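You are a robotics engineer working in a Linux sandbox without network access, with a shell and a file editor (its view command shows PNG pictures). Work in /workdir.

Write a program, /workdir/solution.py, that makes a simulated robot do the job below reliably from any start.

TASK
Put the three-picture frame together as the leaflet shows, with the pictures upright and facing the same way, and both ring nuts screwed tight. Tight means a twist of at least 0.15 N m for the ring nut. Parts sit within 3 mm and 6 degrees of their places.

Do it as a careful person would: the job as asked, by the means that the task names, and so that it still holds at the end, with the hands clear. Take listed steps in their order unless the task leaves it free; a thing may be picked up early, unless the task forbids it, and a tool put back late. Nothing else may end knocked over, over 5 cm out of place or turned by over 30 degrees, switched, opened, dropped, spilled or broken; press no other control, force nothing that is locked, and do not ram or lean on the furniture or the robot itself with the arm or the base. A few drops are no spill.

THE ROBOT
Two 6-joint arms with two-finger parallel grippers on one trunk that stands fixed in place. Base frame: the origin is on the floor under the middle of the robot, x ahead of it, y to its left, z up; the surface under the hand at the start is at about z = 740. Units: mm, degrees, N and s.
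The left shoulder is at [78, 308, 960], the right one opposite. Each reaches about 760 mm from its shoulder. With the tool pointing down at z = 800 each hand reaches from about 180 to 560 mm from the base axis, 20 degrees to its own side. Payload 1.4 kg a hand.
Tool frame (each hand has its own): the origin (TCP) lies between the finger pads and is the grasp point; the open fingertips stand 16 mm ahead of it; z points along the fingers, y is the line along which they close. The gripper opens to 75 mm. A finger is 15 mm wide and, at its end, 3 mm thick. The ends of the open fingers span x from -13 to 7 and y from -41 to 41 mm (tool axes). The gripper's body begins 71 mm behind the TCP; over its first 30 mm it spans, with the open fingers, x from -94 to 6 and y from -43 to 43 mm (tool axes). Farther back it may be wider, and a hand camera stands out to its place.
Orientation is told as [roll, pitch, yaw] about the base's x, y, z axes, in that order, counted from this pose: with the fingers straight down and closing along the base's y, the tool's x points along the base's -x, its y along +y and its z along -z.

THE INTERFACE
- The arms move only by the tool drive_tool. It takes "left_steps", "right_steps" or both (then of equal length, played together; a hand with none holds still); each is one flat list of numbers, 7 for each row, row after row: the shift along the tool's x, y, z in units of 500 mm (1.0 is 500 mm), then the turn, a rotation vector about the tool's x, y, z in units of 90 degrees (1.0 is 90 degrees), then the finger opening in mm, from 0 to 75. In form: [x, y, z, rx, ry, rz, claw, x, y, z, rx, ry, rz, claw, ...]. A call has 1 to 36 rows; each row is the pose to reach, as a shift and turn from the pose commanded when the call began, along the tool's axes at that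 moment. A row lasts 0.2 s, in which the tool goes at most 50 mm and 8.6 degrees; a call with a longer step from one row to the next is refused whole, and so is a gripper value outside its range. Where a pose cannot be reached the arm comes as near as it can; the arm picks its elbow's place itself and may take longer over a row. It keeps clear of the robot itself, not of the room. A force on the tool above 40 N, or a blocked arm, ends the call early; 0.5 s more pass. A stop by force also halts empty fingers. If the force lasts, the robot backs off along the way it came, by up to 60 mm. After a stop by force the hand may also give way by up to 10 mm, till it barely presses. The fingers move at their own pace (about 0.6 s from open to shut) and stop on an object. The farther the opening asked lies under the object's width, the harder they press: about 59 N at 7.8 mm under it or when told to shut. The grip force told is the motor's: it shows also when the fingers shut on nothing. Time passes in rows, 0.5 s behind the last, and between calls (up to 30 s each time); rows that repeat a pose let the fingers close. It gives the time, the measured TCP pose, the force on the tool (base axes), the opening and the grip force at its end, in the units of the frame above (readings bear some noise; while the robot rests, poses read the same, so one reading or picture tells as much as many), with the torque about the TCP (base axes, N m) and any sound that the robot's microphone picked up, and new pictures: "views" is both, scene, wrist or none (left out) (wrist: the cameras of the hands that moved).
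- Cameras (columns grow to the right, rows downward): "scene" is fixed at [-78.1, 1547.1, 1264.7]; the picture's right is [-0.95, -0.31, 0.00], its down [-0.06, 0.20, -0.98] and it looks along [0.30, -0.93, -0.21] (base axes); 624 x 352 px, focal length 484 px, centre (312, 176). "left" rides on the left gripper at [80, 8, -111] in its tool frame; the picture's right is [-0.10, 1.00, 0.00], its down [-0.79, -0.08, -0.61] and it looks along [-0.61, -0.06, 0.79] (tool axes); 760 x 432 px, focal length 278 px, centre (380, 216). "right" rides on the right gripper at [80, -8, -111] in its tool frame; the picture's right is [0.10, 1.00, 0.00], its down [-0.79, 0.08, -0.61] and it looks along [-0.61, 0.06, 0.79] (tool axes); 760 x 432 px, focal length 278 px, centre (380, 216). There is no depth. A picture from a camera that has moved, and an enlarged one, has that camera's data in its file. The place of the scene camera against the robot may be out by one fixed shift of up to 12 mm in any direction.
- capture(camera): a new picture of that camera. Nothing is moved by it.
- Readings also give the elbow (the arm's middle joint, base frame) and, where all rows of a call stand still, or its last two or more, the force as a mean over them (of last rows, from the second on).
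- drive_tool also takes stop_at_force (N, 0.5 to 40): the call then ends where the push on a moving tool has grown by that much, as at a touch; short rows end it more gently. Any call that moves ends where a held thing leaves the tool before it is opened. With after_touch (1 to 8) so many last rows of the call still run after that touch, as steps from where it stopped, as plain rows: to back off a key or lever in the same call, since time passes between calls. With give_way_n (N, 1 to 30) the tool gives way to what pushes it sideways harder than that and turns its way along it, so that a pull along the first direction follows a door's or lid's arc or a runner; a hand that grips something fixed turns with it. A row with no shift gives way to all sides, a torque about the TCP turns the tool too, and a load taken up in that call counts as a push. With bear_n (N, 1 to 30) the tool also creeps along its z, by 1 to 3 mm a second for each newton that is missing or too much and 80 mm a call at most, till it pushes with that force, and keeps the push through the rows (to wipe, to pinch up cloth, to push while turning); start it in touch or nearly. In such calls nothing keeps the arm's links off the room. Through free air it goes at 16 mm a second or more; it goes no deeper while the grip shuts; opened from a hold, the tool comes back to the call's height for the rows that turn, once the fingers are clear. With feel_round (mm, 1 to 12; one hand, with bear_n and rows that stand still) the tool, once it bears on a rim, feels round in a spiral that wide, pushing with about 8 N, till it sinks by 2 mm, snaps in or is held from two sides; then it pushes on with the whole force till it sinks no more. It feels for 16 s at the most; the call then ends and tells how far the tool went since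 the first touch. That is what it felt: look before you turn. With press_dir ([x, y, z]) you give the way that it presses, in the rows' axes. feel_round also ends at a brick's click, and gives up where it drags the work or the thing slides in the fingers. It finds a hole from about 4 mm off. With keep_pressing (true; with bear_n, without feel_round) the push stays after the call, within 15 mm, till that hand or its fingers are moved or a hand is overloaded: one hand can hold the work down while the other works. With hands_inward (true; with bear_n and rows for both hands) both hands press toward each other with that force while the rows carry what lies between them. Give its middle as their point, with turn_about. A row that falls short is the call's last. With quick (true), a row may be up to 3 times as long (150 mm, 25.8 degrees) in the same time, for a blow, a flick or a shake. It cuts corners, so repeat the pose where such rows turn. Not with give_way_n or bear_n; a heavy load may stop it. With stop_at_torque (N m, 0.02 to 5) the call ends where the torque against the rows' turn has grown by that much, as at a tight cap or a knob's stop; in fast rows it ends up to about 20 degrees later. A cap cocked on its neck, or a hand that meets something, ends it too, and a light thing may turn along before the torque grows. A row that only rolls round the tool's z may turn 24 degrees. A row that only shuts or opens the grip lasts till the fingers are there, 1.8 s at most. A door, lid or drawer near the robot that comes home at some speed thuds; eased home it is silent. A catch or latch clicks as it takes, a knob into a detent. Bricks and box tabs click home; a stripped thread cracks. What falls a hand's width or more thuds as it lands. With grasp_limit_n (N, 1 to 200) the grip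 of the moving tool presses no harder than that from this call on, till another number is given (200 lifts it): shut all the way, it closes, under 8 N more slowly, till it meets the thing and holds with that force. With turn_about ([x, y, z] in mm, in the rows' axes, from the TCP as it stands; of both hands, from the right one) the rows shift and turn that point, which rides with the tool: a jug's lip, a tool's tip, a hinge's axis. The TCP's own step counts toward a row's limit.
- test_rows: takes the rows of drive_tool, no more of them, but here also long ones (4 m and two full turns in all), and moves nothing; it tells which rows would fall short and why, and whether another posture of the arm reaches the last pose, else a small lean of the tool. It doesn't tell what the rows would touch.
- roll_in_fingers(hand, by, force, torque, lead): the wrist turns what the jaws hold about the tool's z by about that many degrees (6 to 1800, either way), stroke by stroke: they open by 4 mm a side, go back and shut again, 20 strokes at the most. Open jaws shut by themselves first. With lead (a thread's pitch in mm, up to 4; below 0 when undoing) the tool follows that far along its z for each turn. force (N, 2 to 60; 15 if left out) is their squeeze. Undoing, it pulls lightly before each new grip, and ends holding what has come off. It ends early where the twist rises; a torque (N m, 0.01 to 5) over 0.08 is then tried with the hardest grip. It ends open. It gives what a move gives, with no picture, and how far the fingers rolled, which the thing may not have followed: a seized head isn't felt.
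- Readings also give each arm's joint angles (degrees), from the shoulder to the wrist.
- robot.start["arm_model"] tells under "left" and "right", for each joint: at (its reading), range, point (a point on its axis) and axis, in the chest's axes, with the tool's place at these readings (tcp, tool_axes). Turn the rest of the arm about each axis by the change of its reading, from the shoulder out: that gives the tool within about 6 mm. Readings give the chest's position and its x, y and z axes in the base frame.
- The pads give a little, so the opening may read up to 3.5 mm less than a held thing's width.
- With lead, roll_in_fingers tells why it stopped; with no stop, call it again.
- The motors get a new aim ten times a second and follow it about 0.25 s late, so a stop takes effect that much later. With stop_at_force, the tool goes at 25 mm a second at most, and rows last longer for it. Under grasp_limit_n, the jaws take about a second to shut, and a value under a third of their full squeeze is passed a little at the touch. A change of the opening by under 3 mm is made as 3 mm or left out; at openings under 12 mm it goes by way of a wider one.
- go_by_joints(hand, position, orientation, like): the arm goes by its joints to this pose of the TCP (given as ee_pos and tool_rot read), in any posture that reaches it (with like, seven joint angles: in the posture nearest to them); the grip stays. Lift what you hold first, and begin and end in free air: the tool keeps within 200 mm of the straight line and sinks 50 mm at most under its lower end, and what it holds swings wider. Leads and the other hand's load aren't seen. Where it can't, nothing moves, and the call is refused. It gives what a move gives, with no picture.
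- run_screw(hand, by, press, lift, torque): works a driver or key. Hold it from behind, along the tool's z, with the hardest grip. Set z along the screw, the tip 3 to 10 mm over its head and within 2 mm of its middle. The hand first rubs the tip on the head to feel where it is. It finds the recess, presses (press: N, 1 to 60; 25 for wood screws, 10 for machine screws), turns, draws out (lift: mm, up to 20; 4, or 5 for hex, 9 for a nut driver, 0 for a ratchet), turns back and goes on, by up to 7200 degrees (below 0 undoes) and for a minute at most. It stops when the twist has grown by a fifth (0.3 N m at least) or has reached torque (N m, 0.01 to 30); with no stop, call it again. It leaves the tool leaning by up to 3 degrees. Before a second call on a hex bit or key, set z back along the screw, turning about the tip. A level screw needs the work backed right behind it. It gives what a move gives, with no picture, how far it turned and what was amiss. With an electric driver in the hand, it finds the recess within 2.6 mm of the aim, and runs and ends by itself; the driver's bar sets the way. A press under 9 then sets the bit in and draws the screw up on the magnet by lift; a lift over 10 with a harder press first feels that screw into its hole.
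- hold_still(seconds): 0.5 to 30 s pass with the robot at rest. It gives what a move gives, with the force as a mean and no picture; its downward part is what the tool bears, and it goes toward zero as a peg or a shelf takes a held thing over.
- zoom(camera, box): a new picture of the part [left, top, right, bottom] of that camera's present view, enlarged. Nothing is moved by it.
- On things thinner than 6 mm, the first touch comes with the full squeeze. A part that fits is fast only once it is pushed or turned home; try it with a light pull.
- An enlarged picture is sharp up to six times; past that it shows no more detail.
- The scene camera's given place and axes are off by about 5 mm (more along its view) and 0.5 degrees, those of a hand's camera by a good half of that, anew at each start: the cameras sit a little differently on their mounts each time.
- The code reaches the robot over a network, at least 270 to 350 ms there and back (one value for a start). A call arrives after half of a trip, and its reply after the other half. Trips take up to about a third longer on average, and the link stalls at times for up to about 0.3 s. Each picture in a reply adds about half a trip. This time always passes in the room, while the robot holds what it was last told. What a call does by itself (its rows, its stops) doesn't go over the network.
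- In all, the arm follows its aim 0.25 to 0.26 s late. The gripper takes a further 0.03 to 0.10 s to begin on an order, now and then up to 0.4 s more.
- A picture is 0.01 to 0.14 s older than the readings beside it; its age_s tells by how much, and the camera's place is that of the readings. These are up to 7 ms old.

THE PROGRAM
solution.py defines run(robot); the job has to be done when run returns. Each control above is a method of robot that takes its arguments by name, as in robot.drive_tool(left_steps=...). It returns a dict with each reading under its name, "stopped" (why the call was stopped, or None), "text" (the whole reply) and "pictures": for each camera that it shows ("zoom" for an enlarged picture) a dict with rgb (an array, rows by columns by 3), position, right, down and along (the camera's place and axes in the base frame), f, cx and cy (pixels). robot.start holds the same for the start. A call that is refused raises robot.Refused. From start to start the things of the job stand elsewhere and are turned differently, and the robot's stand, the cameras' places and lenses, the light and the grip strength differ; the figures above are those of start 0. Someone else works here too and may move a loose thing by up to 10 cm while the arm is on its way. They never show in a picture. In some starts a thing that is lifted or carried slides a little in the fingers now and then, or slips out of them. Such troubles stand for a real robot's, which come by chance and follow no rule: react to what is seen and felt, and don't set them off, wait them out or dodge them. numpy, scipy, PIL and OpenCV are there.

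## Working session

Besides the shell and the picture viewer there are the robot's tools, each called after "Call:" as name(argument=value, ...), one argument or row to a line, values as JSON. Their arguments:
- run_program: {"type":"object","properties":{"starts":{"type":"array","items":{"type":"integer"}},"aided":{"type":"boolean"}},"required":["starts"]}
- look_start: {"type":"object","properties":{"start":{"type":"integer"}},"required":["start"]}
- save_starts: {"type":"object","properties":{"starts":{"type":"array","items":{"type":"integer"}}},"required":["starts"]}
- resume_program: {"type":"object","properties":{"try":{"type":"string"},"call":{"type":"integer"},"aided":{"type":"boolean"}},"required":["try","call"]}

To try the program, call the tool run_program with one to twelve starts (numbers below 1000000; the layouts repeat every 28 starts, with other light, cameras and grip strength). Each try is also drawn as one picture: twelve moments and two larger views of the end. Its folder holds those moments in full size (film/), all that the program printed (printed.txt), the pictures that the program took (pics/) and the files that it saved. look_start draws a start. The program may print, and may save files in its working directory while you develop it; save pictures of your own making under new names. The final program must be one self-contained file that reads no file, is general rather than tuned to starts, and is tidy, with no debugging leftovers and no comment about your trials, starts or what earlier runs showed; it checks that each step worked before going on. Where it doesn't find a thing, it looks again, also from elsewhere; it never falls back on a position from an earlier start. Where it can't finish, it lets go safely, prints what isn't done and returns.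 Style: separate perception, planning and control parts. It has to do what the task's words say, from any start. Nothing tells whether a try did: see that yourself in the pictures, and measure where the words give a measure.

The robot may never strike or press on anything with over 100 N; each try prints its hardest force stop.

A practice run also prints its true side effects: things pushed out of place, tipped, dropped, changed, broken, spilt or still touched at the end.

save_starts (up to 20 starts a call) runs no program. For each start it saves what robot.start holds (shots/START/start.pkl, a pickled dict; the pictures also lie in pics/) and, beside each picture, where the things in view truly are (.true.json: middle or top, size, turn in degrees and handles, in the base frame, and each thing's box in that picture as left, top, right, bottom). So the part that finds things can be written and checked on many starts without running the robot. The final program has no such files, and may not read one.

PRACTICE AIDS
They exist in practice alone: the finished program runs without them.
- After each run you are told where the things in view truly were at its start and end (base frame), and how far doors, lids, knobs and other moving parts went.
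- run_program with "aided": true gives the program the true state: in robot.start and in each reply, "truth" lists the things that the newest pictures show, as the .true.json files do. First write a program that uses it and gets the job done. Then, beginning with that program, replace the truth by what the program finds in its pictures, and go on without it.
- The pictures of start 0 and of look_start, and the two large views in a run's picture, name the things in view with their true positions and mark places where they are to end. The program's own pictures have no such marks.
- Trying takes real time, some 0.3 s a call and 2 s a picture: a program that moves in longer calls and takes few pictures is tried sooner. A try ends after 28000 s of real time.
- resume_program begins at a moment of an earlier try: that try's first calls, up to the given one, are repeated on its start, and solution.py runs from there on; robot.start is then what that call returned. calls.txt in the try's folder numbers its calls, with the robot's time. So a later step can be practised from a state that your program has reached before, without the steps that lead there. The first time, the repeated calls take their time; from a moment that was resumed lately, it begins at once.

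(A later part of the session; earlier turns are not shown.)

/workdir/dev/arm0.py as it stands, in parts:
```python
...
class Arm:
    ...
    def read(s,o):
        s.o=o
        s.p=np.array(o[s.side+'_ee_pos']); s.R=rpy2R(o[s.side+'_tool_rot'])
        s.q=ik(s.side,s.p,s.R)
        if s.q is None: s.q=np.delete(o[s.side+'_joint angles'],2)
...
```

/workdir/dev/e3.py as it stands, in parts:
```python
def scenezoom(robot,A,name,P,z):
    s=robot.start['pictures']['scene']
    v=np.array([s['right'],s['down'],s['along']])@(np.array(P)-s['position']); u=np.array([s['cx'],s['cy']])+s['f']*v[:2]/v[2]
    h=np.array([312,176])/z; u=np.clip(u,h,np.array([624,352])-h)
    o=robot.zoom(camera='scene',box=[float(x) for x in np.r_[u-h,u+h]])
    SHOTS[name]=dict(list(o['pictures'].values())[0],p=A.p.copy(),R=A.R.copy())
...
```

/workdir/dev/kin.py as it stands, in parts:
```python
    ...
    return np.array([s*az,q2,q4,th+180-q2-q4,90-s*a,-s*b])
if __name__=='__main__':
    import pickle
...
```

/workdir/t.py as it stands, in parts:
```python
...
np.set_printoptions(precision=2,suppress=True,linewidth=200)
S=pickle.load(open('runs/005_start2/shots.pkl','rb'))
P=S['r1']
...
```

```bash
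cd /workdir && cat > dev/p_geom.py <<'EOF'
"""Assembles the three-picture frame with two soft arms, guided by the hand cameras.

Units are mm and degrees; a pose is a 4 x 4 matrix in the base frame unless its name says otherwise.
"""
import cv2
import numpy as np
from scipy.spatial.transform import Rotation

# ======================================================================================
# Geometry
# ======================================================================================

EX, EY, EZ = np.eye(3)
FINGERS_DOWN = np.diag([-1.0, 1.0, -1.0])


def pose(p=(0, 0, 0), R=None):
    T = np.eye(4)
    T[:3, 3] = p
    if R is not None:
        T[:3, :3] = R
    return T


def shift(x=0.0, y=0.0, z=0.0):
    return pose((x, y, z))


def turn(axis, degrees):
    """A pure rotation about the axis 0, 1 or 2."""
    c, s = np.cos(np.radians(degrees)), np.sin(np.radians(degrees))
    i, j = (axis + 1) % 3, (axis + 2) % 3
    T = np.eye(4)
    T[i, i], T[i, j], T[j, i], T[j, j] = c, -s, s, c
    return T


def inv(T):
    return pose(-T[:3, :3].T @ T[:3, 3], T[:3, :3].T)


def apply(T, points):
    return np.asarray(points, float) @ T[:3, :3].T + T[:3, 3]


def nudge(d):
    """The pose of a six-vector: shift, then rotation vector in degrees."""
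    return pose(d[:3], cv2.Rodrigues(np.radians(np.asarray(d[3:6], float)))[0])


def offset(A, B):
    """The six-vector d with A @ nudge(d) == B."""
    D = inv(A) @ B
    return np.r_[D[:3, 3], Rotation.from_matrix(D[:3, :3]).as_rotvec(degrees=True)]


def blend(A, B, part):
    return A @ nudge(offset(A, B) * part)


def unit(v):
    return v / np.maximum(np.linalg.norm(v, axis=-1, keepdims=True), 1e-9)


def yaw_of(T):
    return np.degrees(np.arctan2(T[1, 0], T[0, 0]))


def tilt_of(T):
    return np.degrees(np.arccos(np.clip(T[2, 2], -1, 1)))


def wrap(degrees, period=360.0):
    return (degrees + period / 2) % period - period / 2


def upright(x, y, z, yaw=0.0):
    return shift(x, y, z) @ turn(2, yaw)


def box_corners(low, high):
    return np.array([[x, y, z] for x in (low[0], high[0]) for y in (low[1], high[1]) for z in (low[2], high[2])], float)


EOF
cat > dev/p_fit.py <<'EOF'
# ======================================================================================
# Perception: fitting outlines of known shapes to pictures
# ======================================================================================

class Shot:
    """One picture, whole or enlarged, with the pixel maths of its camera."""

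    def __init__(self, picture):
        self.rgb = np.asarray(picture["rgb"])[..., :3]
        self.f = float(picture["f"])
        self.centre = np.array([picture["cx"], picture["cy"]], float) - 0.5
        self.size = np.array(self.rgb.shape[1::-1], float)
        self.smooth = cv2.GaussianBlur(self.rgb.astype(np.float32), (0, 0), 0.7)
        self._oriented = {}

    def project(self, points):
        return self.f * points[..., :2] / np.maximum(points[..., 2:], 1.0) + self.centre

    def rays(self, pixels):
        pixels = np.asarray(pixels, float)
        return np.concatenate([(pixels - self.centre) / self.f, np.ones(pixels.shape[:-1] + (1,))], -1)

    def inside(self, pixels, margin=0.0):
        return np.all((pixels >= margin) & (pixels <= self.size - 1 - margin), axis=-1)

    def oriented_edges(self, spread):
        """How well an edge of each of eight directions is supported within about `spread` pixels."""
        if spread not in self._oriented:
            if 0 not in self._oriented:
                image = cv2.GaussianBlur(self.smooth, (0, 0), 0.8) @ OPPONENT
                level = cv2.blur(self.smooth.mean(2), (7, 7)) + 25
                gx, gy = (cv2.Sobel(image, cv2.CV_32F, i, 1 - i, scale=0.125) for i in (1, 0))
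                xx, yy, xy = (gx * gx).sum(2), (gy * gy).sum(2), (gx * gy).sum(2)
                size = np.sqrt(np.hypot(xx - yy, 2 * xy)) / level
                twice = np.arctan2(2 * xy, xx - yy)
                strength = size ** 2 / (size ** 2 + 0.05 ** 2)
                self._oriented[0] = [strength * np.maximum(np.cos(twice - k * np.pi / 4), 0) ** 2 for k in range(8)]
            reach = cv2.getStructuringElement(cv2.MORPH_ELLIPSE, (spread | 1, spread | 1))
            maps = [cv2.GaussianBlur(cv2.dilate(m.astype(np.float32), reach), (0, 0), spread / 2) for m in self._oriented[0]]
            self._oriented[spread] = np.array(maps)
        return self._oriented[spread]


OPPONENT = np.array([[1 / 3, 1.2, 0.6], [1 / 3, -1.2, 0.6], [1 / 3, 0.0, -1.2]], np.float32)


class Shape:
    """Straight edges, with the faces that meet there, and the boxes that hide what lies behind them."""

    def __init__(self):
        self.edges, self.cylinders, self.boxes = [], [], []

    def edge(self, a, b, face, other=None):
        self.edges.append(np.array([a, b, face, face if other is None else other], float))
        return self

    def loop(self, points, face):
        for a, b in zip(points, np.roll(points, -1, axis=0)):
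            self.edge(a, b, face)
        return self

    def rectangle(self, x0, x1, y0, y1, z):
        return self.loop(np.array([[x0, y0, z], [x1, y0, z], [x1, y1, z], [x0, y1, z]], float), EZ)

    def solid(self, low, high):
        self.boxes.append((np.array(low, float), np.array(high, float)))
        return self

    def cylinder(self, a, b, radius):
        self.cylinders.append((np.array(a, float), np.array(b, float), radius))
        return self

    def outline(self, eye):
        """The ends of the edges that face an eye at this point of the shape's frame."""
        ends = [e[:2] for e in self.edges if (unit(eye - e[:2].mean(0)) @ e[2:].T).max() > 0.03]
        for a, b, radius in self.cylinders:
            axis = unit(b - a)
            toward = eye - a - axis * (axis @ (eye - a))
            near = min(radius / np.linalg.norm(toward), 0.99)
            for sign in (-1, 1):
                out = radius * (near * unit(toward) + sign * np.sqrt(1 - near ** 2) * np.cross(axis, unit(toward)))
                ends.append(np.array([a + out, b + out]))
        return np.array(ends).reshape(-1, 2, 3)

    def hides(self, eye, points, grow=-0.4):
        """Which of the points lie behind one of the boxes, seen from the eye."""
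        ray = points - eye
        ray = np.where(np.abs(ray) < 1e-6, 1e-6, ray)
        hidden = np.zeros(len(points), bool)
        for low, high in self.boxes:
            a, b = (low - grow - eye) / ray, (high + grow - eye) / ray
            enter, leave = np.minimum(a, b).max(1), np.maximum(a, b).min(1)
            hidden |= (enter < leave) & (enter < 1) & (leave > 0)
        return hidden


def visible_pieces(shape, seen, shot, covered, length):
    """Cuts the outline of a shape (at the pose `seen` in the camera) into pieces of about `length` pixels."""
    eye = inv(seen)[:3, 3]
    pieces = []
    for a, b in shape.outline(eye):
        ends = apply(seen, [a, b])
        if ends[:, 2].max() < 20:
            continue
        span = shot.f * np.linalg.norm(np.cross(unit(ends[0]), unit(ends[1])))
        if span < 5:
            continue
        trim = min(0.2, (1.5 + shot.f / 600) / span)
        cuts = np.linspace(trim, 1 - trim, min(int(span / length) + 1, 200) + 1)[:, None]
        points = a + (b - a) * cuts
        pieces.append(np.stack([points[:-1], points[1:]], 1))
    pieces = np.concatenate(pieces) if pieces else np.zeros((0, 2, 3))
    points = pieces.reshape(-1, 3)
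    in_camera = apply(seen, points)
    good = (in_camera[:, 2] > 20) & shot.inside(shot.project(in_camera), 3) & ~shape.hides(eye, points)
    good[good] = ~covered(in_camera[good])
    return pieces[good.reshape(-1, 2).all(1)]


def pixel_jacobian(shot, seen, points, normals):
    """Pixels that each point moves along its normal for a unit nudge of the shape."""
    c = apply(seen, points)
    pull = shot.f / c[:, 2:] * np.c_[normals, -(normals * c[:, :2]).sum(1) / c[:, 2]] @ seen[:3, :3]
    return np.c_[pull, np.radians(np.cross(points, pull))]


def edge_candidates(shot, ends, normals, reach, count=4):
    """The strongest edges across each piece: their distances from it in pixels and their strengths."""
    along = np.linspace(0, 1, 10)[None, :, None, None]
    across = np.arange(-reach - 2, reach + 2.01, 0.5)
    grid = ends[:, None, None, 0] * (1 - along) + ends[:, None, None, 1] * along + across[:, None] * normals[:, None, None]
    flat = grid.reshape(-1, len(across), 2).astype(np.float32)
    strip = cv2.remap(shot.smooth, flat[..., 0], flat[..., 1], cv2.INTER_CUBIC, borderMode=cv2.BORDER_REPLICATE)
    profile = strip.reshape(len(ends), 10, -1, 3).mean(1)
    soft = 1.2 if shot.f < 500 else 2.2
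    profile = cv2.GaussianBlur(profile, (0, 1), sigmaX=soft, borderType=cv2.BORDER_REPLICATE)
    slope = np.linalg.norm((profile[:, 2:] - profile[:, :-2]) @ OPPONENT, axis=2)
    left, mid, right = slope[:, :-2], slope[:, 1:-1], slope[:, 2:]
    size = np.where((mid > left) & (mid >= right), mid / (profile[:, 2:-2].mean(2) + 25), 0)
    where = across[2:-2] + 0.25 * (left - right) / np.minimum(left - 2 * mid + right, -1e-6)
    best = np.argsort(-size, axis=1)[:, :count]
    size = np.take_along_axis(size, best, 1)
    return np.take_along_axis(where, best, 1), size ** 2 / (size ** 2 + 0.03 ** 2)


class Fit:
    """A shape's pose in the camera, the information (inverse covariance) that the pictures gave, and the
    share of its outline that was found."""

    def __init__(self, seen, information, support, pieces):
        self.seen, self.information, self.support, self.pieces = seen, information, support, pieces


def refine(shape, seen, shots, covered, spread, slack=(2.0, 0.8, 0.5), prior=None):
    """Pulls the outline onto the edges nearby. `spread` is the covariance of the pose `prior`; `slack` tells
    how far off, in mm, edges are looked for in each round."""
    prior = seen if prior is None else prior
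    stiffness = np.linalg.inv(spread)
    fit = Fit(seen, np.zeros((6, 6)), 0.0, 0)
    for give in slack:
        rows = []
        for shot in shots:
            pieces = visible_pieces(shape, seen, shot, covered, 14 * (shot.f / 278) ** 0.5)
            if not len(pieces):
                continue
            ends = shot.project(apply(seen, pieces))
            normals = unit(ends[:, 1] - ends[:, 0]) @ np.array([[0.0, 1.0], [-1.0, 0.0]])
            per_mm = shot.f / apply(seen, pieces.mean(1))[:, 2]
            where, strength = edge_candidates(shot, ends, normals, int(np.clip(2.5 * give * np.median(per_mm), 3, 40)))
            noise = np.hypot(0.35, 0.08 * per_mm)
            rows.append((pixel_jacobian(shot, seen, pieces.mean(1), normals), where, strength, noise, give * per_mm))
        if not rows:
            break
        J, where, strength, noise, width = (np.concatenate(part) for part in zip(*rows))
        home, step = offset(seen, prior), np.zeros(6)
        for part in np.linspace(0, 1, 10):
            sigma = np.maximum(width, 1.5 * noise) ** (1 - part) * (1.5 * noise) ** part
            miss = where - (J @ step)[:, None]
            weight = strength * np.exp(-0.5 * (miss / sigma[:, None]) ** 2)
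            weight /= weight.sum(1, keepdims=True) + 0.15
            scaled = weight * (1.5 / sigma[:, None]) ** 2
            information = J.T @ (scaled.sum(1)[:, None] * J)
            step = np.linalg.solve(information + stiffness, J.T @ (scaled * where).sum(1) + stiffness @ home)
        seen = seen @ nudge(step)
        fit = Fit(seen, information, float(weight.sum(1).mean() / 0.87), len(J))
    return fit


def search(shape, seen, shot, covered, spread, extra=None, spreads=(15, 9, 9, 5, 5, 3), tries=1200):
    """Random search for the pose whose outline lies best on edges; `extra(rotations, shifts)` may add a score."""
    rng = np.random.default_rng(0)
    pieces = visible_pieces(shape, seen, shot, covered, 10)
    if len(pieces) < 4:
        return seen
    pieces = pieces[np.unique(np.linspace(0, len(pieces) - 1, 160).astype(int))]
    stiffness = np.linalg.inv(spread)
    steps = rng.multivariate_normal(np.zeros(6), spread, 3 * tries)
    for wide in spreads:
        R = seen[:3, :3] @ Rotation.from_rotvec(steps[:, 3:], degrees=True).as_matrix()
        t = apply(seen, steps[:, :3])
        ends = shot.project(pieces.reshape(-1, 3) @ R.transpose(0, 2, 1) + t[:, None]).reshape(len(steps), -1, 2, 2)
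        way = ends[:, :, 1] - ends[:, :, 0]
        direction = np.rint(np.arctan2(way[..., 0], -way[..., 1]) * 8 / np.pi).astype(int) % 8
        middle = ends.mean(2)
        u = np.rint(np.clip(middle, 0, shot.size - 1)).astype(int)
        score = np.where(shot.inside(middle), shot.oriented_edges(wide)[direction, u[..., 1], u[..., 0]], 0.3).mean(1)
        score -= 0.004 * np.einsum("ni,ij,nj->n", steps, stiffness, steps)
        if extra is not None:
            score += extra(R, t)
        elite = steps[np.argsort(-score)[:40]]
        scatter = 0.5 * np.cov(elite.T) + spread * 1e-3
        steps = np.r_[elite, elite[rng.integers(0, 40, tries) * rng.integers(1, 3, tries) // 2]
                      + rng.multivariate_normal(np.zeros(6), scatter, tries) * rng.choice([0.3, 1.0], (tries, 1))]
    return seen @ nudge(elite[0])


EOF
cat > dev/off1.py <<'EOF'
import pickle,sys,glob
exec(open('dev/p_geom.py').read()); exec(open('dev/p_fit.py').read())
np.set_printoptions(precision=2,suppress=True,linewidth=200)
def frame_shape(g=dict()):
    G=dict(rod=142,r=2.7,hz=-6,hx0=-32,hx1=30,hy=163.4,s1=40.7,s2=122.1,sx=10.5,sy=9.5); G.update(g)
    s=Shape()
    s.edge([17,-150,0],[17,150,0],EZ).edge([-17,-150,0],[-17,150,0],EZ)
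    for y in (-150,150): s.edge([-17,y,0],[17,y,0],EZ)
    for y in (-G['s2'],-G['s1'],G['s1'],G['s2']): s.rectangle(-G['sx'],G['sx'],y-G['sy'],y+G['sy'],0)
    for y in (-G['rod'],G['rod']): s.cylinder([0,y,3],[0,y,94],G['r'])
    s.rectangle(G['hx0'],G['hx1'],-G['hy'],G['hy'],G['hz'])
    return s
def cam_of(P): return pose(P['position'],np.array([unit(P['right']),unit(P['down']),unit(P['along'])]).T)
def ortho(T):
    T=T.copy(); T[:3,:3]=Rotation.from_matrix(T[:3,:3]).as_matrix(); return T
def dark_cover(shot):
    g=shot.smooth; m=((g.max(2)<95)&(g.max(2)-g.min(2)<16)).astype(np.uint8)
    m=cv2.morphologyEx(m,cv2.MORPH_OPEN,np.ones((3,3)))
    n,l=cv2.connectedComponents(m); keep=np.unique(l[-3:,300:460]); m=np.isin(l,keep[keep>0]).astype(np.uint8)
    m=cv2.dilate(m,np.ones((9,9)))
    def covered(pts):
        u=np.rint(np.clip(shot.project(pts),0,shot.size-1)).astype(int); return m[u[:,1],u[:,0]]>0
    return covered
def draw(shot,shape,seen,covered,img=None,z=1,col=(0,255,0)):
    if img is None: img=cv2.resize(shot.rgb,None,fx=z,fy=z,interpolation=cv2.INTER_CUBIC)
    for e in (shot.project(apply(seen,visible_pieces(shape,seen,shot,covered,8)))+0.5)*z-0.5:
        cv2.line(img,tuple(np.rint(e[0]*16).astype(int)),tuple(np.rint(e.mean(0)*16).astype(int)),col,1,cv2.LINE_AA,4)
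    return img
def tile(ims,cols,name='view/a.png'):
    h=max(i.shape[0] for i in ims); w=max(i.shape[1] for i in ims)
    m=np.zeros((h*((len(ims)+cols-1)//cols),w*cols,3),np.uint8)
    for k,i in enumerate(ims): m[k//cols*h:k//cols*h+i.shape[0],k%cols*w:k%cols*w+i.shape[1]]=i
    cv2.imwrite(name,m[...,::-1])
def adjoint(T):
    R,p=T[:3,:3],T[:3,3]; A=np.zeros((6,6)); A[:3,:3]=R; A[3:,3:]=R; A[:3,3:]=np.radians(np.cross(p,R.T).T); return A
if __name__=='__main__':
    import time
    out={}
    for d,h in (('runs/007_start2',(415,-130)),('runs/007_start10',(465,20)),('runs/007_start4',(515,-130))):
        S=pickle.load(open(d+'/shots.pkl','rb')); F=shift(*h,773); sh=frame_shape(); ims=[]
        for n,P in S.items():
            if 'fing' in n: continue
            t0=time.time()
            shot=Shot(P); C=ortho(cam_of(P)); seen=inv(C)@F; cov=dark_cover(shot)
            tool=pose(P['p'],P['R']); A=adjoint(inv(F)@tool)
            spread=A@np.diag([5,5,5,2.5,2.5,2.5])**2@A.T
            s=search(sh,seen,shot,cov,spread)
            f=refine(sh,s,[shot],cov,spread,(3,1.5,0.8),seen)
            Ct=F@inv(f.seen); tt=Ct@inv(C)@tool
            print(d[-2:],n,'sup %.2f'%f.support,f.pieces,'q',P['q'],'dp',tt[:3,3]-tool[:3,3],'dr',tool[:3,:3]@offset(tool,tt)[3:],'%.1f'%(time.time()-t0))
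            out[d,n]=dict(q=P['q'],tool=tool,C=C,seen=f.seen,info=f.information,sup=f.support,F=F,side=P['side'])
            ims.append(draw(shot,sh,f.seen,cov)[::-1,::-1])
        tile(ims[1::5][:9],3,f'view/{d[5:]}.png')
    pickle.dump(out,open('dev/pnp.pkl','wb'))
EOF
python3 dev/off1.py > dev/pnp.txt; awk 'NR%4==0' dev/pnp.txt
```

```text
t2 right_2b sup 0.87 85 q [  4.4   19.38  98.    58.36  58.29 -61.29] dp [ 0.64 -2.59 -3.5 ] dr [ 0.52 -0.73 -1.15] 0.4
t2 right_6 sup 0.84 87 q [  9.75  20.71  85.97  69.4   76.71 -37.6 ] dp [ 0.58 -2.91 -4.17] dr [ 0.39 -0.88 -1.64] 0.4
t2 right_9 sup 0.59 117 q [ 36.88 -14.31 134.9   25.17  96.89  12.59] dp [-3.4  -6.15 -7.97] dr [ 1.95 -2.38  0.65] 0.5
t2 right_12b sup 0.89 107 q [10.75 16.51 93.3  63.12 81.41 42.84] dp [-4.07 -1.15 -5.11] dr [ 0.99 -1.38 -1.1 ] 0.5
t2 right_16 sup 0.80 98 q [ 45.53   8.87 105.86  52.6  112.71  87.04] dp [ 6.28  0.62 -5.31] dr [ 1.45  0.5  -1.36] 0.5
t2 right_19 sup 0.88 96 q [ 32.38  31.43  77.68  71.45  99.4  102.51] dp [-2.64  0.   -6.42] dr [ 1.22 -0.63 -1.78] 0.4
t2 left_1 sup 0.94 80 q [ 46.13  44.6   48.82  68.73  78.37 -46.44] dp [ 2.47  6.19 -8.16] dr [1.83 3.62 1.59] 0.4
t2 left_4 sup 0.91 112 q [ 46.09  60.63  26.58  82.67  84.71 -34.8 ] dp [ -2.21  11.05 -18.59] dr [3.23 4.81 1.78] 0.4
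t2 left_7b sup 0.88 100 q [ 35.84  25.94  89.3   38.55  65.37 -19.68] dp [ 2.4   4.89 -5.8 ] dr [1.45 3.62 1.37] 0.5
t2 left_11 sup 0.61 120 q [52.57 31.15 76.54 45.1  91.99 25.57] dp [  8.73   9.71 -11.9 ] dr [ 1.59  1.28 -0.43] 0.5
t2 left_14 sup 0.66 112 q [ 62.71  19.04  96.45  39.34 114.21  35.83] dp [  8.81  12.   -15.26] dr [0.97 0.04 0.39] 0.5
t2 left_17b sup 0.68 128 q [52.83 31.87 75.72 49.76 99.45 43.31] dp [ -4.86   9.38 -18.05] dr [ 1.18 -4.79  1.38] 0.5
t2 left_21 sup 0.69 123 q [ 62.47  35.22  76.78  52.27 119.34  80.78] dp [ 12.8   11.88 -12.22] dr [1.73 0.37 1.64] 0.5
10 right_2b sup 0.92 79 q [ 24.23  53.4   40.66  78.07  58.79 -49.  ] dp [ 0.34  4.09 -5.46] dr [-0.73 -1.44  1.79] 0.4
10 right_6 sup 0.90 75 q [ 47.77  35.53  67.48  56.4   96.7  -19.72] dp [-4.28  2.54 -5.91] dr [-0.07 -3.16  1.82] 0.4
10 right_9 sup 0.88 122 q [31.34 52.32 36.72 80.7  80.12 12.91] dp [-2.5   4.83 -3.29] dr [-0.86 -2.79  1.98] 0.5
10 right_12b sup 0.68 124 q [43.52 29.89 77.1  53.36 98.97 25.89] dp [ 4.19 -3.81  4.  ] dr [1.22 1.03 3.48] 0.6
10 right_16 sup 0.71 133 q [32.23 32.62 76.65 53.62 88.72 44.23] dp [-2.9  -0.19  0.52] dr [ 0.39 -4.15  2.65] 0.6
10 right_19 sup 0.69 131 q [ 48.17  45.64  54.38  73.73 114.52  67.33] dp [-2.96  9.69 -3.05] dr [-1.53 -2.34  1.4 ] 0.5
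10 left_1 sup 0.89 91 q [ 36.68  40.37  66.41  63.75  86.27 -65.26] dp [-3.25 -3.21  0.11] dr [ 0.98 -2.62  3.1 ] 0.4
10 left_4 sup 0.89 91 q [ 38.71  51.49  41.49  83.76  93.58 -60.35] dp [-3.6  -5.09 -0.5 ] dr [ 1.06 -3.25  2.91] 0.4
10 left_7b sup 0.89 97 q [ 19.4   12.89 109.51  31.    65.04 -42.63] dp [-0.34 -1.3  -4.6 ] dr [ 0.21 -1.37  2.86] 0.5
10 left_11 sup 0.95 73 q [ 41.97  49.79  46.52  72.7   93.22 -25.77] dp [-3.76 -4.94 -1.44] dr [ 0.38 -3.65  2.98] 0.4
10 left_14 sup 0.89 128 q [27.73 44.49 56.03 68.24 78.28 10.22] dp [-1.97 -4.86 -3.31] dr [ 1.32 -2.85  2.61] 0.5
10 left_17b sup 0.87 135 q [29.09 42.32 59.85 67.32 85.68 42.75] dp [ 0.75 -3.26 -3.58] dr [ 1.16 -3.31  3.07] 0.5
10 left_21 sup 0.89 87 q [28.49 33.25 75.06 63.49 93.73 84.21] dp [ 1.55 -1.22 -1.76] dr [ 1.01 -3.48  2.99] 0.4
t4 right_2b sup 0.90 94 q [  3.56  10.53 109.96  35.69  64.55 -65.  ] dp [ 0.95  2.28 -8.18] dr [-1.27  1.16  0.98] 0.4
t4 right_6 sup 0.90 94 q [ 11.61  25.13  89.54  45.87  71.12 -36.54] dp [ 2.19 -3.1  -8.43] dr [-1.51  0.84  1.  ] 0.4
t4 right_9 sup 0.78 88 q [ 23.67  14.19 104.89  32.21  88.4  -21.07] dp [ 1.01 -3.11 -9.65] dr [-2.43  0.21  1.27] 0.5
t4 right_12b sup 0.82 123 q [ 28.87  50.87  48.7   71.4  100.44  10.66] dp [ 1.88 -3.43 -5.83] dr [-2.92  1.12  1.29] 0.5
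t4 right_16 sup 0.74 125 q [ 25.75  10.65 107.33  33.85  98.85  35.41] dp [ -2.1   -5.14 -10.28] dr [-3.13  0.33  0.9 ] 0.5
t4 right_19 sup 0.71 84 q [ 30.08  32.22  74.55  66.47 114.81  92.35] dp [ 5.22 -5.22 -3.65] dr [-2.79  2.74 -1.08] 0.4
t4 left_1 sup 0.74 100 q [ 21.59  41.03  68.18  49.6   56.32 -44.95] dp [ -0.01 -10.44  -4.04] dr [ 1.6   0.45 -0.91] 0.4
```

View /workdir/view/007_start10.png

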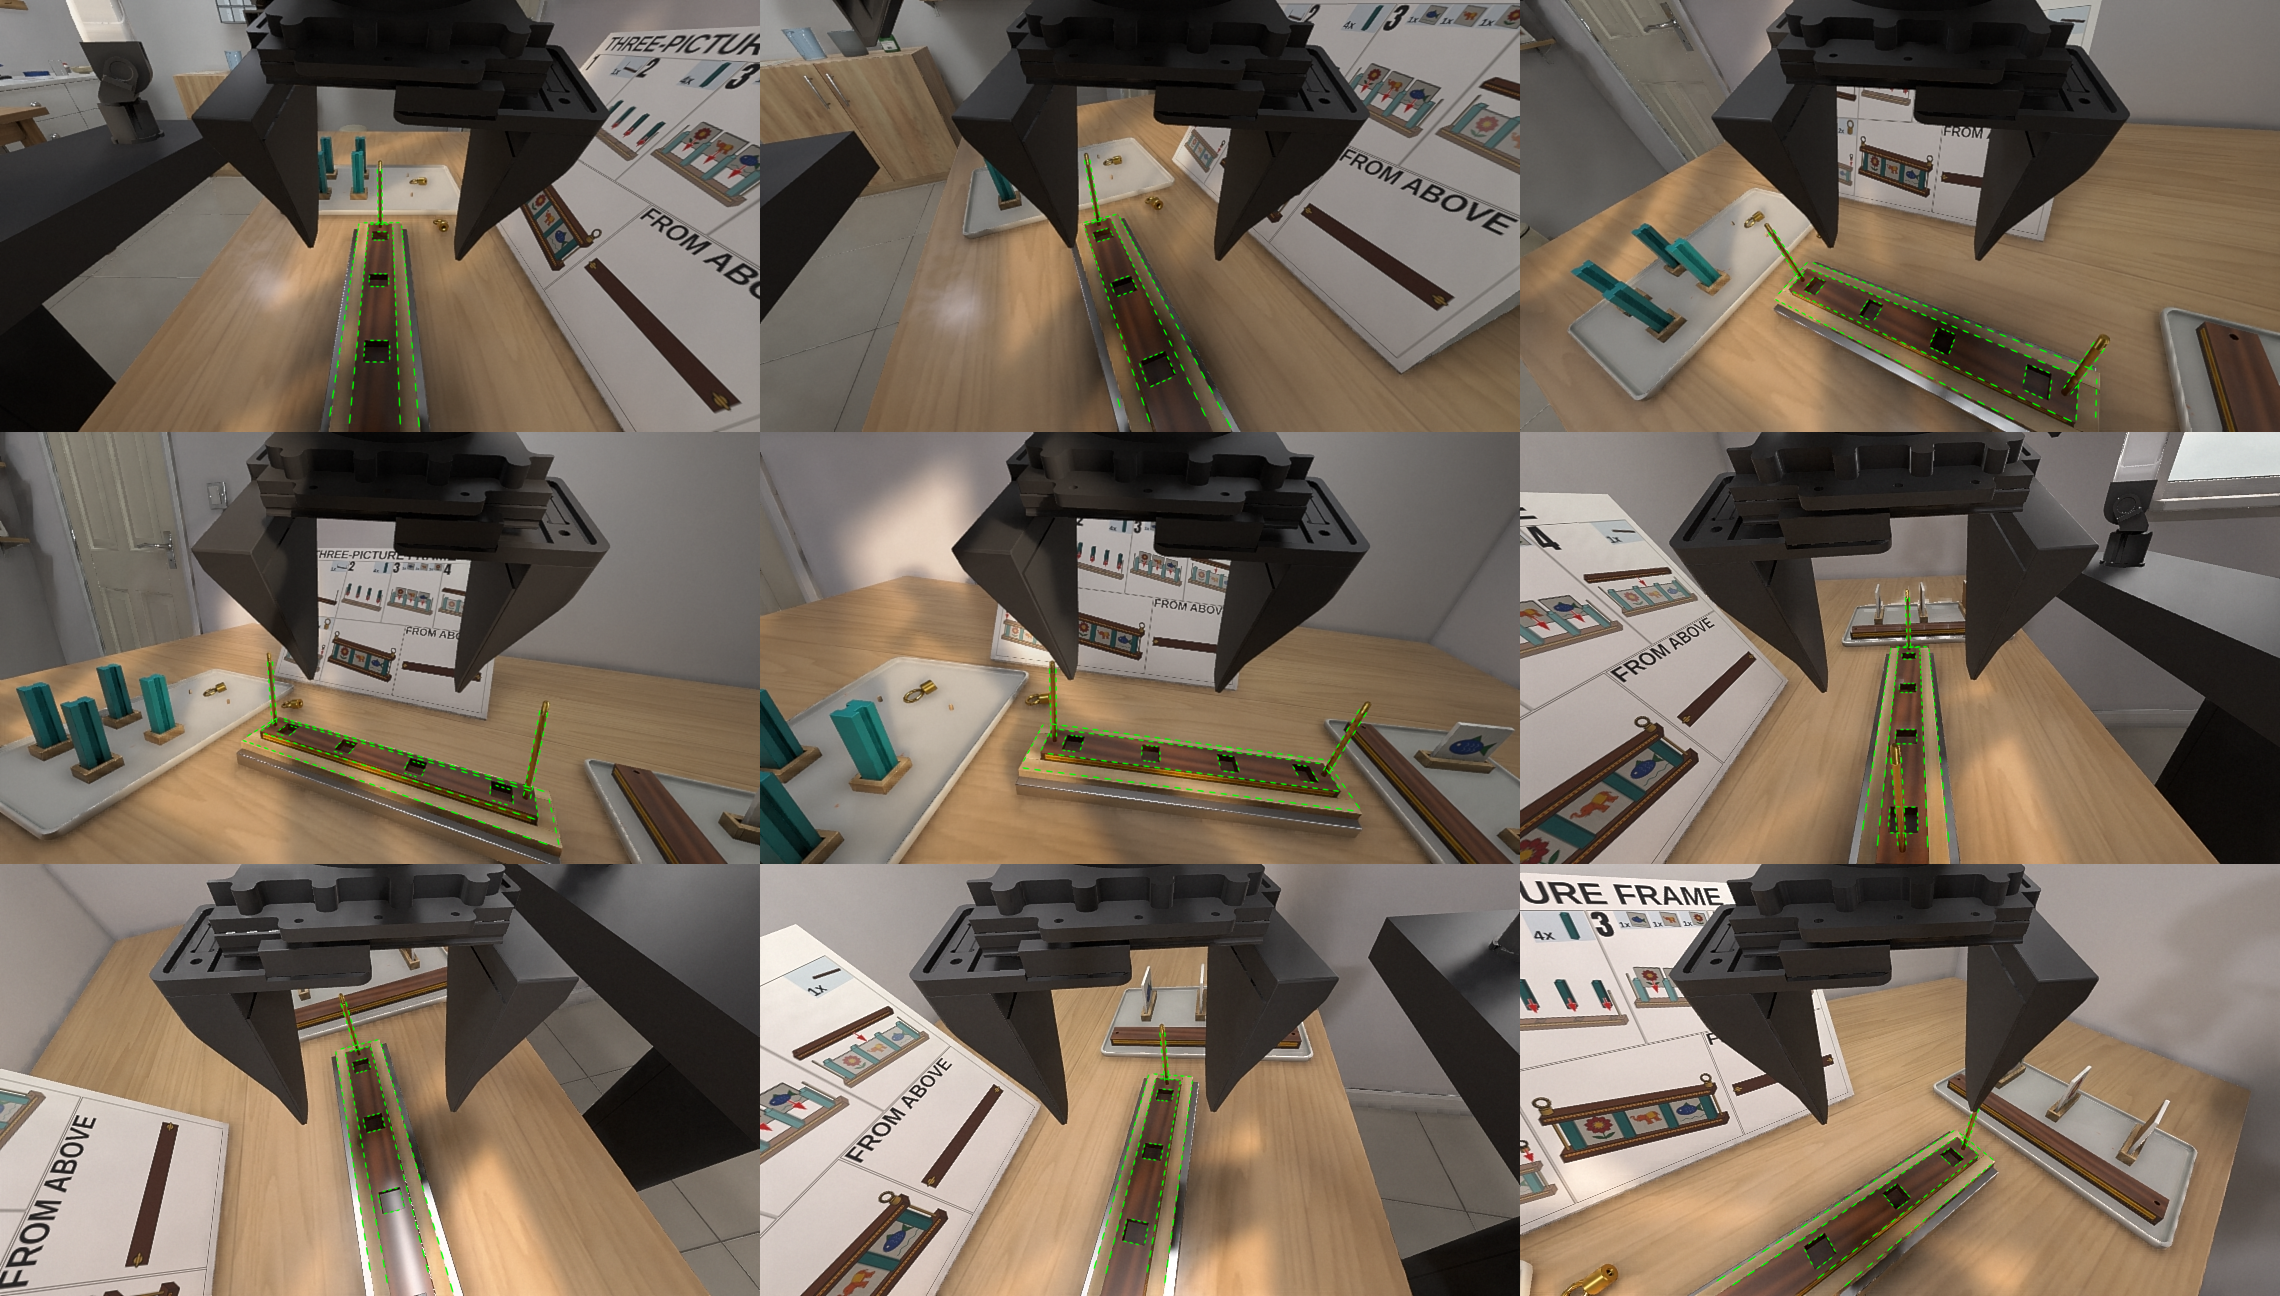

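```bash
cd /workdir && cat > dev/off2.py <<'EOF'
exec(open('dev/off1.py').read().split("if __name__")[0])
from scipy.optimize import least_squares
BASE={'left':np.array([60.,300,960]),'right':np.array([60.,-300,960])}
def chain(side,q):
    s=-1 if side=='left' else 1
    T=pose(BASE[side]); J=[]
    for pre,ax,a in (((0,0,0),2,s*q[0]),((20,0,0),1,q[1]),((0,0,264),1,q[2]-90),((245,0,60),1,q[3]-90),((0,0,-74),0,-s*(q[4]-90)),((0,0,0),2,-s*q[5])):
        T=T@shift(*pre)@turn(ax,a); J.append(T)
    return J,T@pose((-44,0,-166.3),FINGERS_DOWN)
def torques(side,q):
    J,T=chain(side,q); s=-1 if side=='left' else 1
    ms=[(1,(0,0,132),1.2),(2,(125,0,55),1.0),(3,(20,0,-50),0.45),(4,(0,0,-35),0.4),(5,(-10,0,-70),0.7)]
    tau=np.zeros(6)
    for j,(ax,sg) in enumerate(((2,s),(1,1),(1,1),(1,1),(0,-s),(2,-s))):
        for k,c,m in ms:
            if k>=j: tau[j]+=sg*J[j][:3,ax]@np.cross(apply(J[k],c)-J[j][:3,3],[0,0,-9.81*m])/1000
    return tau
def mount(side):
    sg=1 if side=='left' else -1
    return ortho(pose([80,8*sg,-111],np.array([[-0.0975*sg,0.995,0],[-0.786,-0.077*sg,-0.613],[-0.61,-0.06*sg,0.79]]).T))
if __name__=='__main__':
  D=pickle.load(open('dev/pnp.pkl','rb'))
  for run in sorted({k[0] for k in D}):
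    for side in BASE:
        V=[(k[1],v) for k,v in D.items() if k[0]==run and v['side']==side and v['sup']>0.8]
        if len(V)<8: continue
        for v in V: v[1]['tau']=torques(side,v[1]['q'])
        def pred(x,v):
            q=v['q']+x[:6]+x[12:18]*v['tau']+x[18:24]*np.tanh(v['tau']/0.05)
            return inv(chain(side,q)[1]@mount(side)@nudge(x[6:12]))@v['F']
        sig=np.r_[[3]*6,[3]*3,[.5]*3,[.3,.3,.3,1,1,1],[.5]*6]
        def res(x):
            r=[]
            for n,v in V:
                cov=np.linalg.inv(v['info']+np.eye(6)*1e-3)*4+np.diag([.3]*3+[.1]*3)**2
                r.append(np.linalg.cholesky(np.linalg.inv(cov)).T@offset(v['seen'],pred(x,v)))
            return np.r_[np.concatenate(r),x/sig]
        r=least_squares(res,np.zeros(24),loss='soft_l1')
        print(run,side,len(V),'cost',round(r.cost,1)); print('  off',r.x[:6],'cam',r.x[6:12],'\n  flex',r.x[12:18],'play',r.x[18:])
        E=np.array([offset(v['seen'],pred(r.x,v)) for n,v in V]); print('  rms',np.sqrt((E**2).mean(0)),'max',np.abs(E).max(0))
        if side=='left' and '10' in run[-2:]:
            for (n,v),e in zip(V,E): print('     ',n,e,v['tau'])
EOF
python3 dev/off2.py
```

```text
runs/007_start10 left 24 cost 139.4
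  off [ 1.23 -3.36  5.42 -2.69  2.86  3.48] cam [-0.25 -2.34  3.87  0.11 -0.09 -0.13] 
  flex [-0.    0.13 -0.45  0.14  0.59  0.03] play [ 0.   -0.06  0.07 -0.11  0.2   0.16]
  rms [1.15 1.02 1.24 0.43 0.61 0.29] max [3.36 2.65 2.5  0.76 1.24 0.61]
      left_0 [ 3.36  1.15  1.6  -0.19 -0.22  0.34] [ 0.    9.78  5.46  0.31  0.21 -0.  ]
      left_1 [ 0.24 -0.61  0.6   0.25 -0.12  0.26] [ 0.   10.77  5.49  0.33 -0.02  0.01]
      left_2 [-0.24 -0.44  0.49  0.61 -0.28  0.29] [ 0.   10.78  5.21  0.18 -0.12  0.01]
      left_2b [-0.55 -0.68  0.1   0.61 -0.32  0.24] [ 0.   10.86  5.19  0.16 -0.13  0.01]
      left_3 [-1.75 -1.59 -0.45 -0.16  0.34 -0.13] [ 0.   11.32  5.47  0.33  0.11  0.  ]
      left_4 [-0.41 -0.05 -0.03  0.43 -0.43  0.35] [ 0.   11.55  5.17  0.15 -0.1   0.01]
      left_5 [-0.09  0.17  0.34 -0.07 -0.28 -0.18] [0.   7.4  5.7  0.75 0.19 0.01]
      left_6 [-0.95  1.06  1.14  0.52 -0.24  0.29] [0.   8.34 5.77 0.61 0.03 0.01]
      left_7 [ 1.13 -2.65 -2.5  -0.65 -0.18 -0.52] [0.   7.53 5.72 0.75 0.19 0.  ]
      left_7b [ 2.64 -0.9  -2.46 -0.64 -0.19 -0.33] [0.   7.53 5.71 0.75 0.2  0.  ]
      left_8 [ 0.26 -0.22 -1.27 -0.15 -0.62  0.07] [ 0.   11.47  5.15  0.24 -0.04  0.  ]
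      left_9 [ 0.35  0.3  -0.42  0.46 -0.64  0.24] [ 0.   11.17  5.39  0.26 -0.08  0.01]
      left_10 [-0.96 -1.74 -1.42  0.41 -0.85 -0.36] [ 0.    9.81  5.59  0.44 -0.08  0.01]
      left_11 [ 0.23  1.01  0.05  0.38 -1.05  0.16] [ 0.   11.65  5.42  0.34 -0.06  0.01]
      left_12 [-1.09 -0.85 -2.33 -0.31 -1.24 -0.47] [ 0.   11.23  5.45  0.4   0.09 -0.01]
      left_12b [ 1.21  0.84 -1.98 -0.37 -1.08 -0.1 ] [ 0.   11.24  5.44  0.4   0.09 -0.01]
      left_14 [ 0.01 -0.16 -0.19 -0.03 -0.71 -0.17] [ 0.   11.19  5.47  0.34  0.13 -0.02]
      left_15 [ 0.23  1.45 -0.26  0.22 -0.58  0.16] [ 0.   11.74  5.52  0.39  0.12 -0.02]
      left_16 [ 1.03 -0.81 -1.41 -0.76 -0.95 -0.61] [ 0.    9.1   5.58  0.42  0.13 -0.02]
      left_17 [ 0.36  0.38 -0.16  0.05 -0.67  0.16] [ 0.   10.95  5.49  0.35  0.09 -0.01]
      left_17b [ 0.85  1.25 -0.64  0.15 -0.73  0.19] [ 0.   10.97  5.48  0.33  0.09 -0.01]
      left_18 [-0.33  0.36 -0.06 -0.55 -0.4  -0.19] [ 0.   11.56  5.26  0.14  0.2  -0.01]
      left_20 [-1.24 -0.81  2.05 -0.72  0.02 -0.33] [ 0.    9.71  5.45  0.3   0.12 -0.01]
      left_21 [ 0.32 -0.42  0.35  0.04 -0.28  0.12] [ 0.    9.94  5.47  0.31  0.03 -0.01]
runs/007_start10 right 11 cost 41.8
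  off [ 0.88 -0.49  0.23 -1.52  1.48 -1.12] cam [ 2.08  0.2  -1.46 -0.21  0.07 -0.12] 
  flex [ 0.    0.02  0.17 -0.08  0.49  0.  ] play [-0.   -0.01  0.01 -0.04  0.08  0.03]
  rms [0.94 1.6  2.88 0.68 0.75 0.26] max [1.83 4.85 7.97 1.97 1.38 0.55]
runs/007_start2 left 14 cost 192.1
  off [-1.19  3.12  7.3   1.59 -0.15  0.7 ] cam [-0.54  2.63  2.6   0.13 -0.26 -0.16] 
  flex [-0.   -0.1  -1.62  2.12 -0.19  0.09] play [-0.    0.06  0.08  0.04 -0.24  0.86]
  rms [1.96 1.95 2.82 0.57 0.65 0.25] max [4.92 4.5  9.15 1.22 1.72 0.6 ]
runs/007_start2 right 20 cost 116.1
  off [-0.31 -2.32  0.46 -2.44 -0.89  0.95] cam [-2.43 -2.3   0.16  0.05 -0.07  0.13] 
  flex [ 0.    0.14  0.34 -0.3   0.85  0.01] play [ 0.   -0.05  0.01  0.07  0.09  0.06]
  rms [1.74 1.1  1.57 0.62 0.7  0.25] max [6.33 2.43 3.58 1.51 1.75 0.53]
runs/007_start4 right 19 cost 131.5
  off [ 0.14  2.15 -8.17  1.53  1.23 -1.48] cam [-1.66  2.31  0.86 -0.05 -0.15 -0.05] 
  flex [-0.   -0.08  1.36 -0.91 -2.36 -0.01] play [ 0.    0.05 -0.08  0.08  0.01 -0.06]
  rms [0.91 1.21 1.73 0.68 0.9  0.22] max [2.08 2.2  5.02 2.39 2.37 0.55]
```

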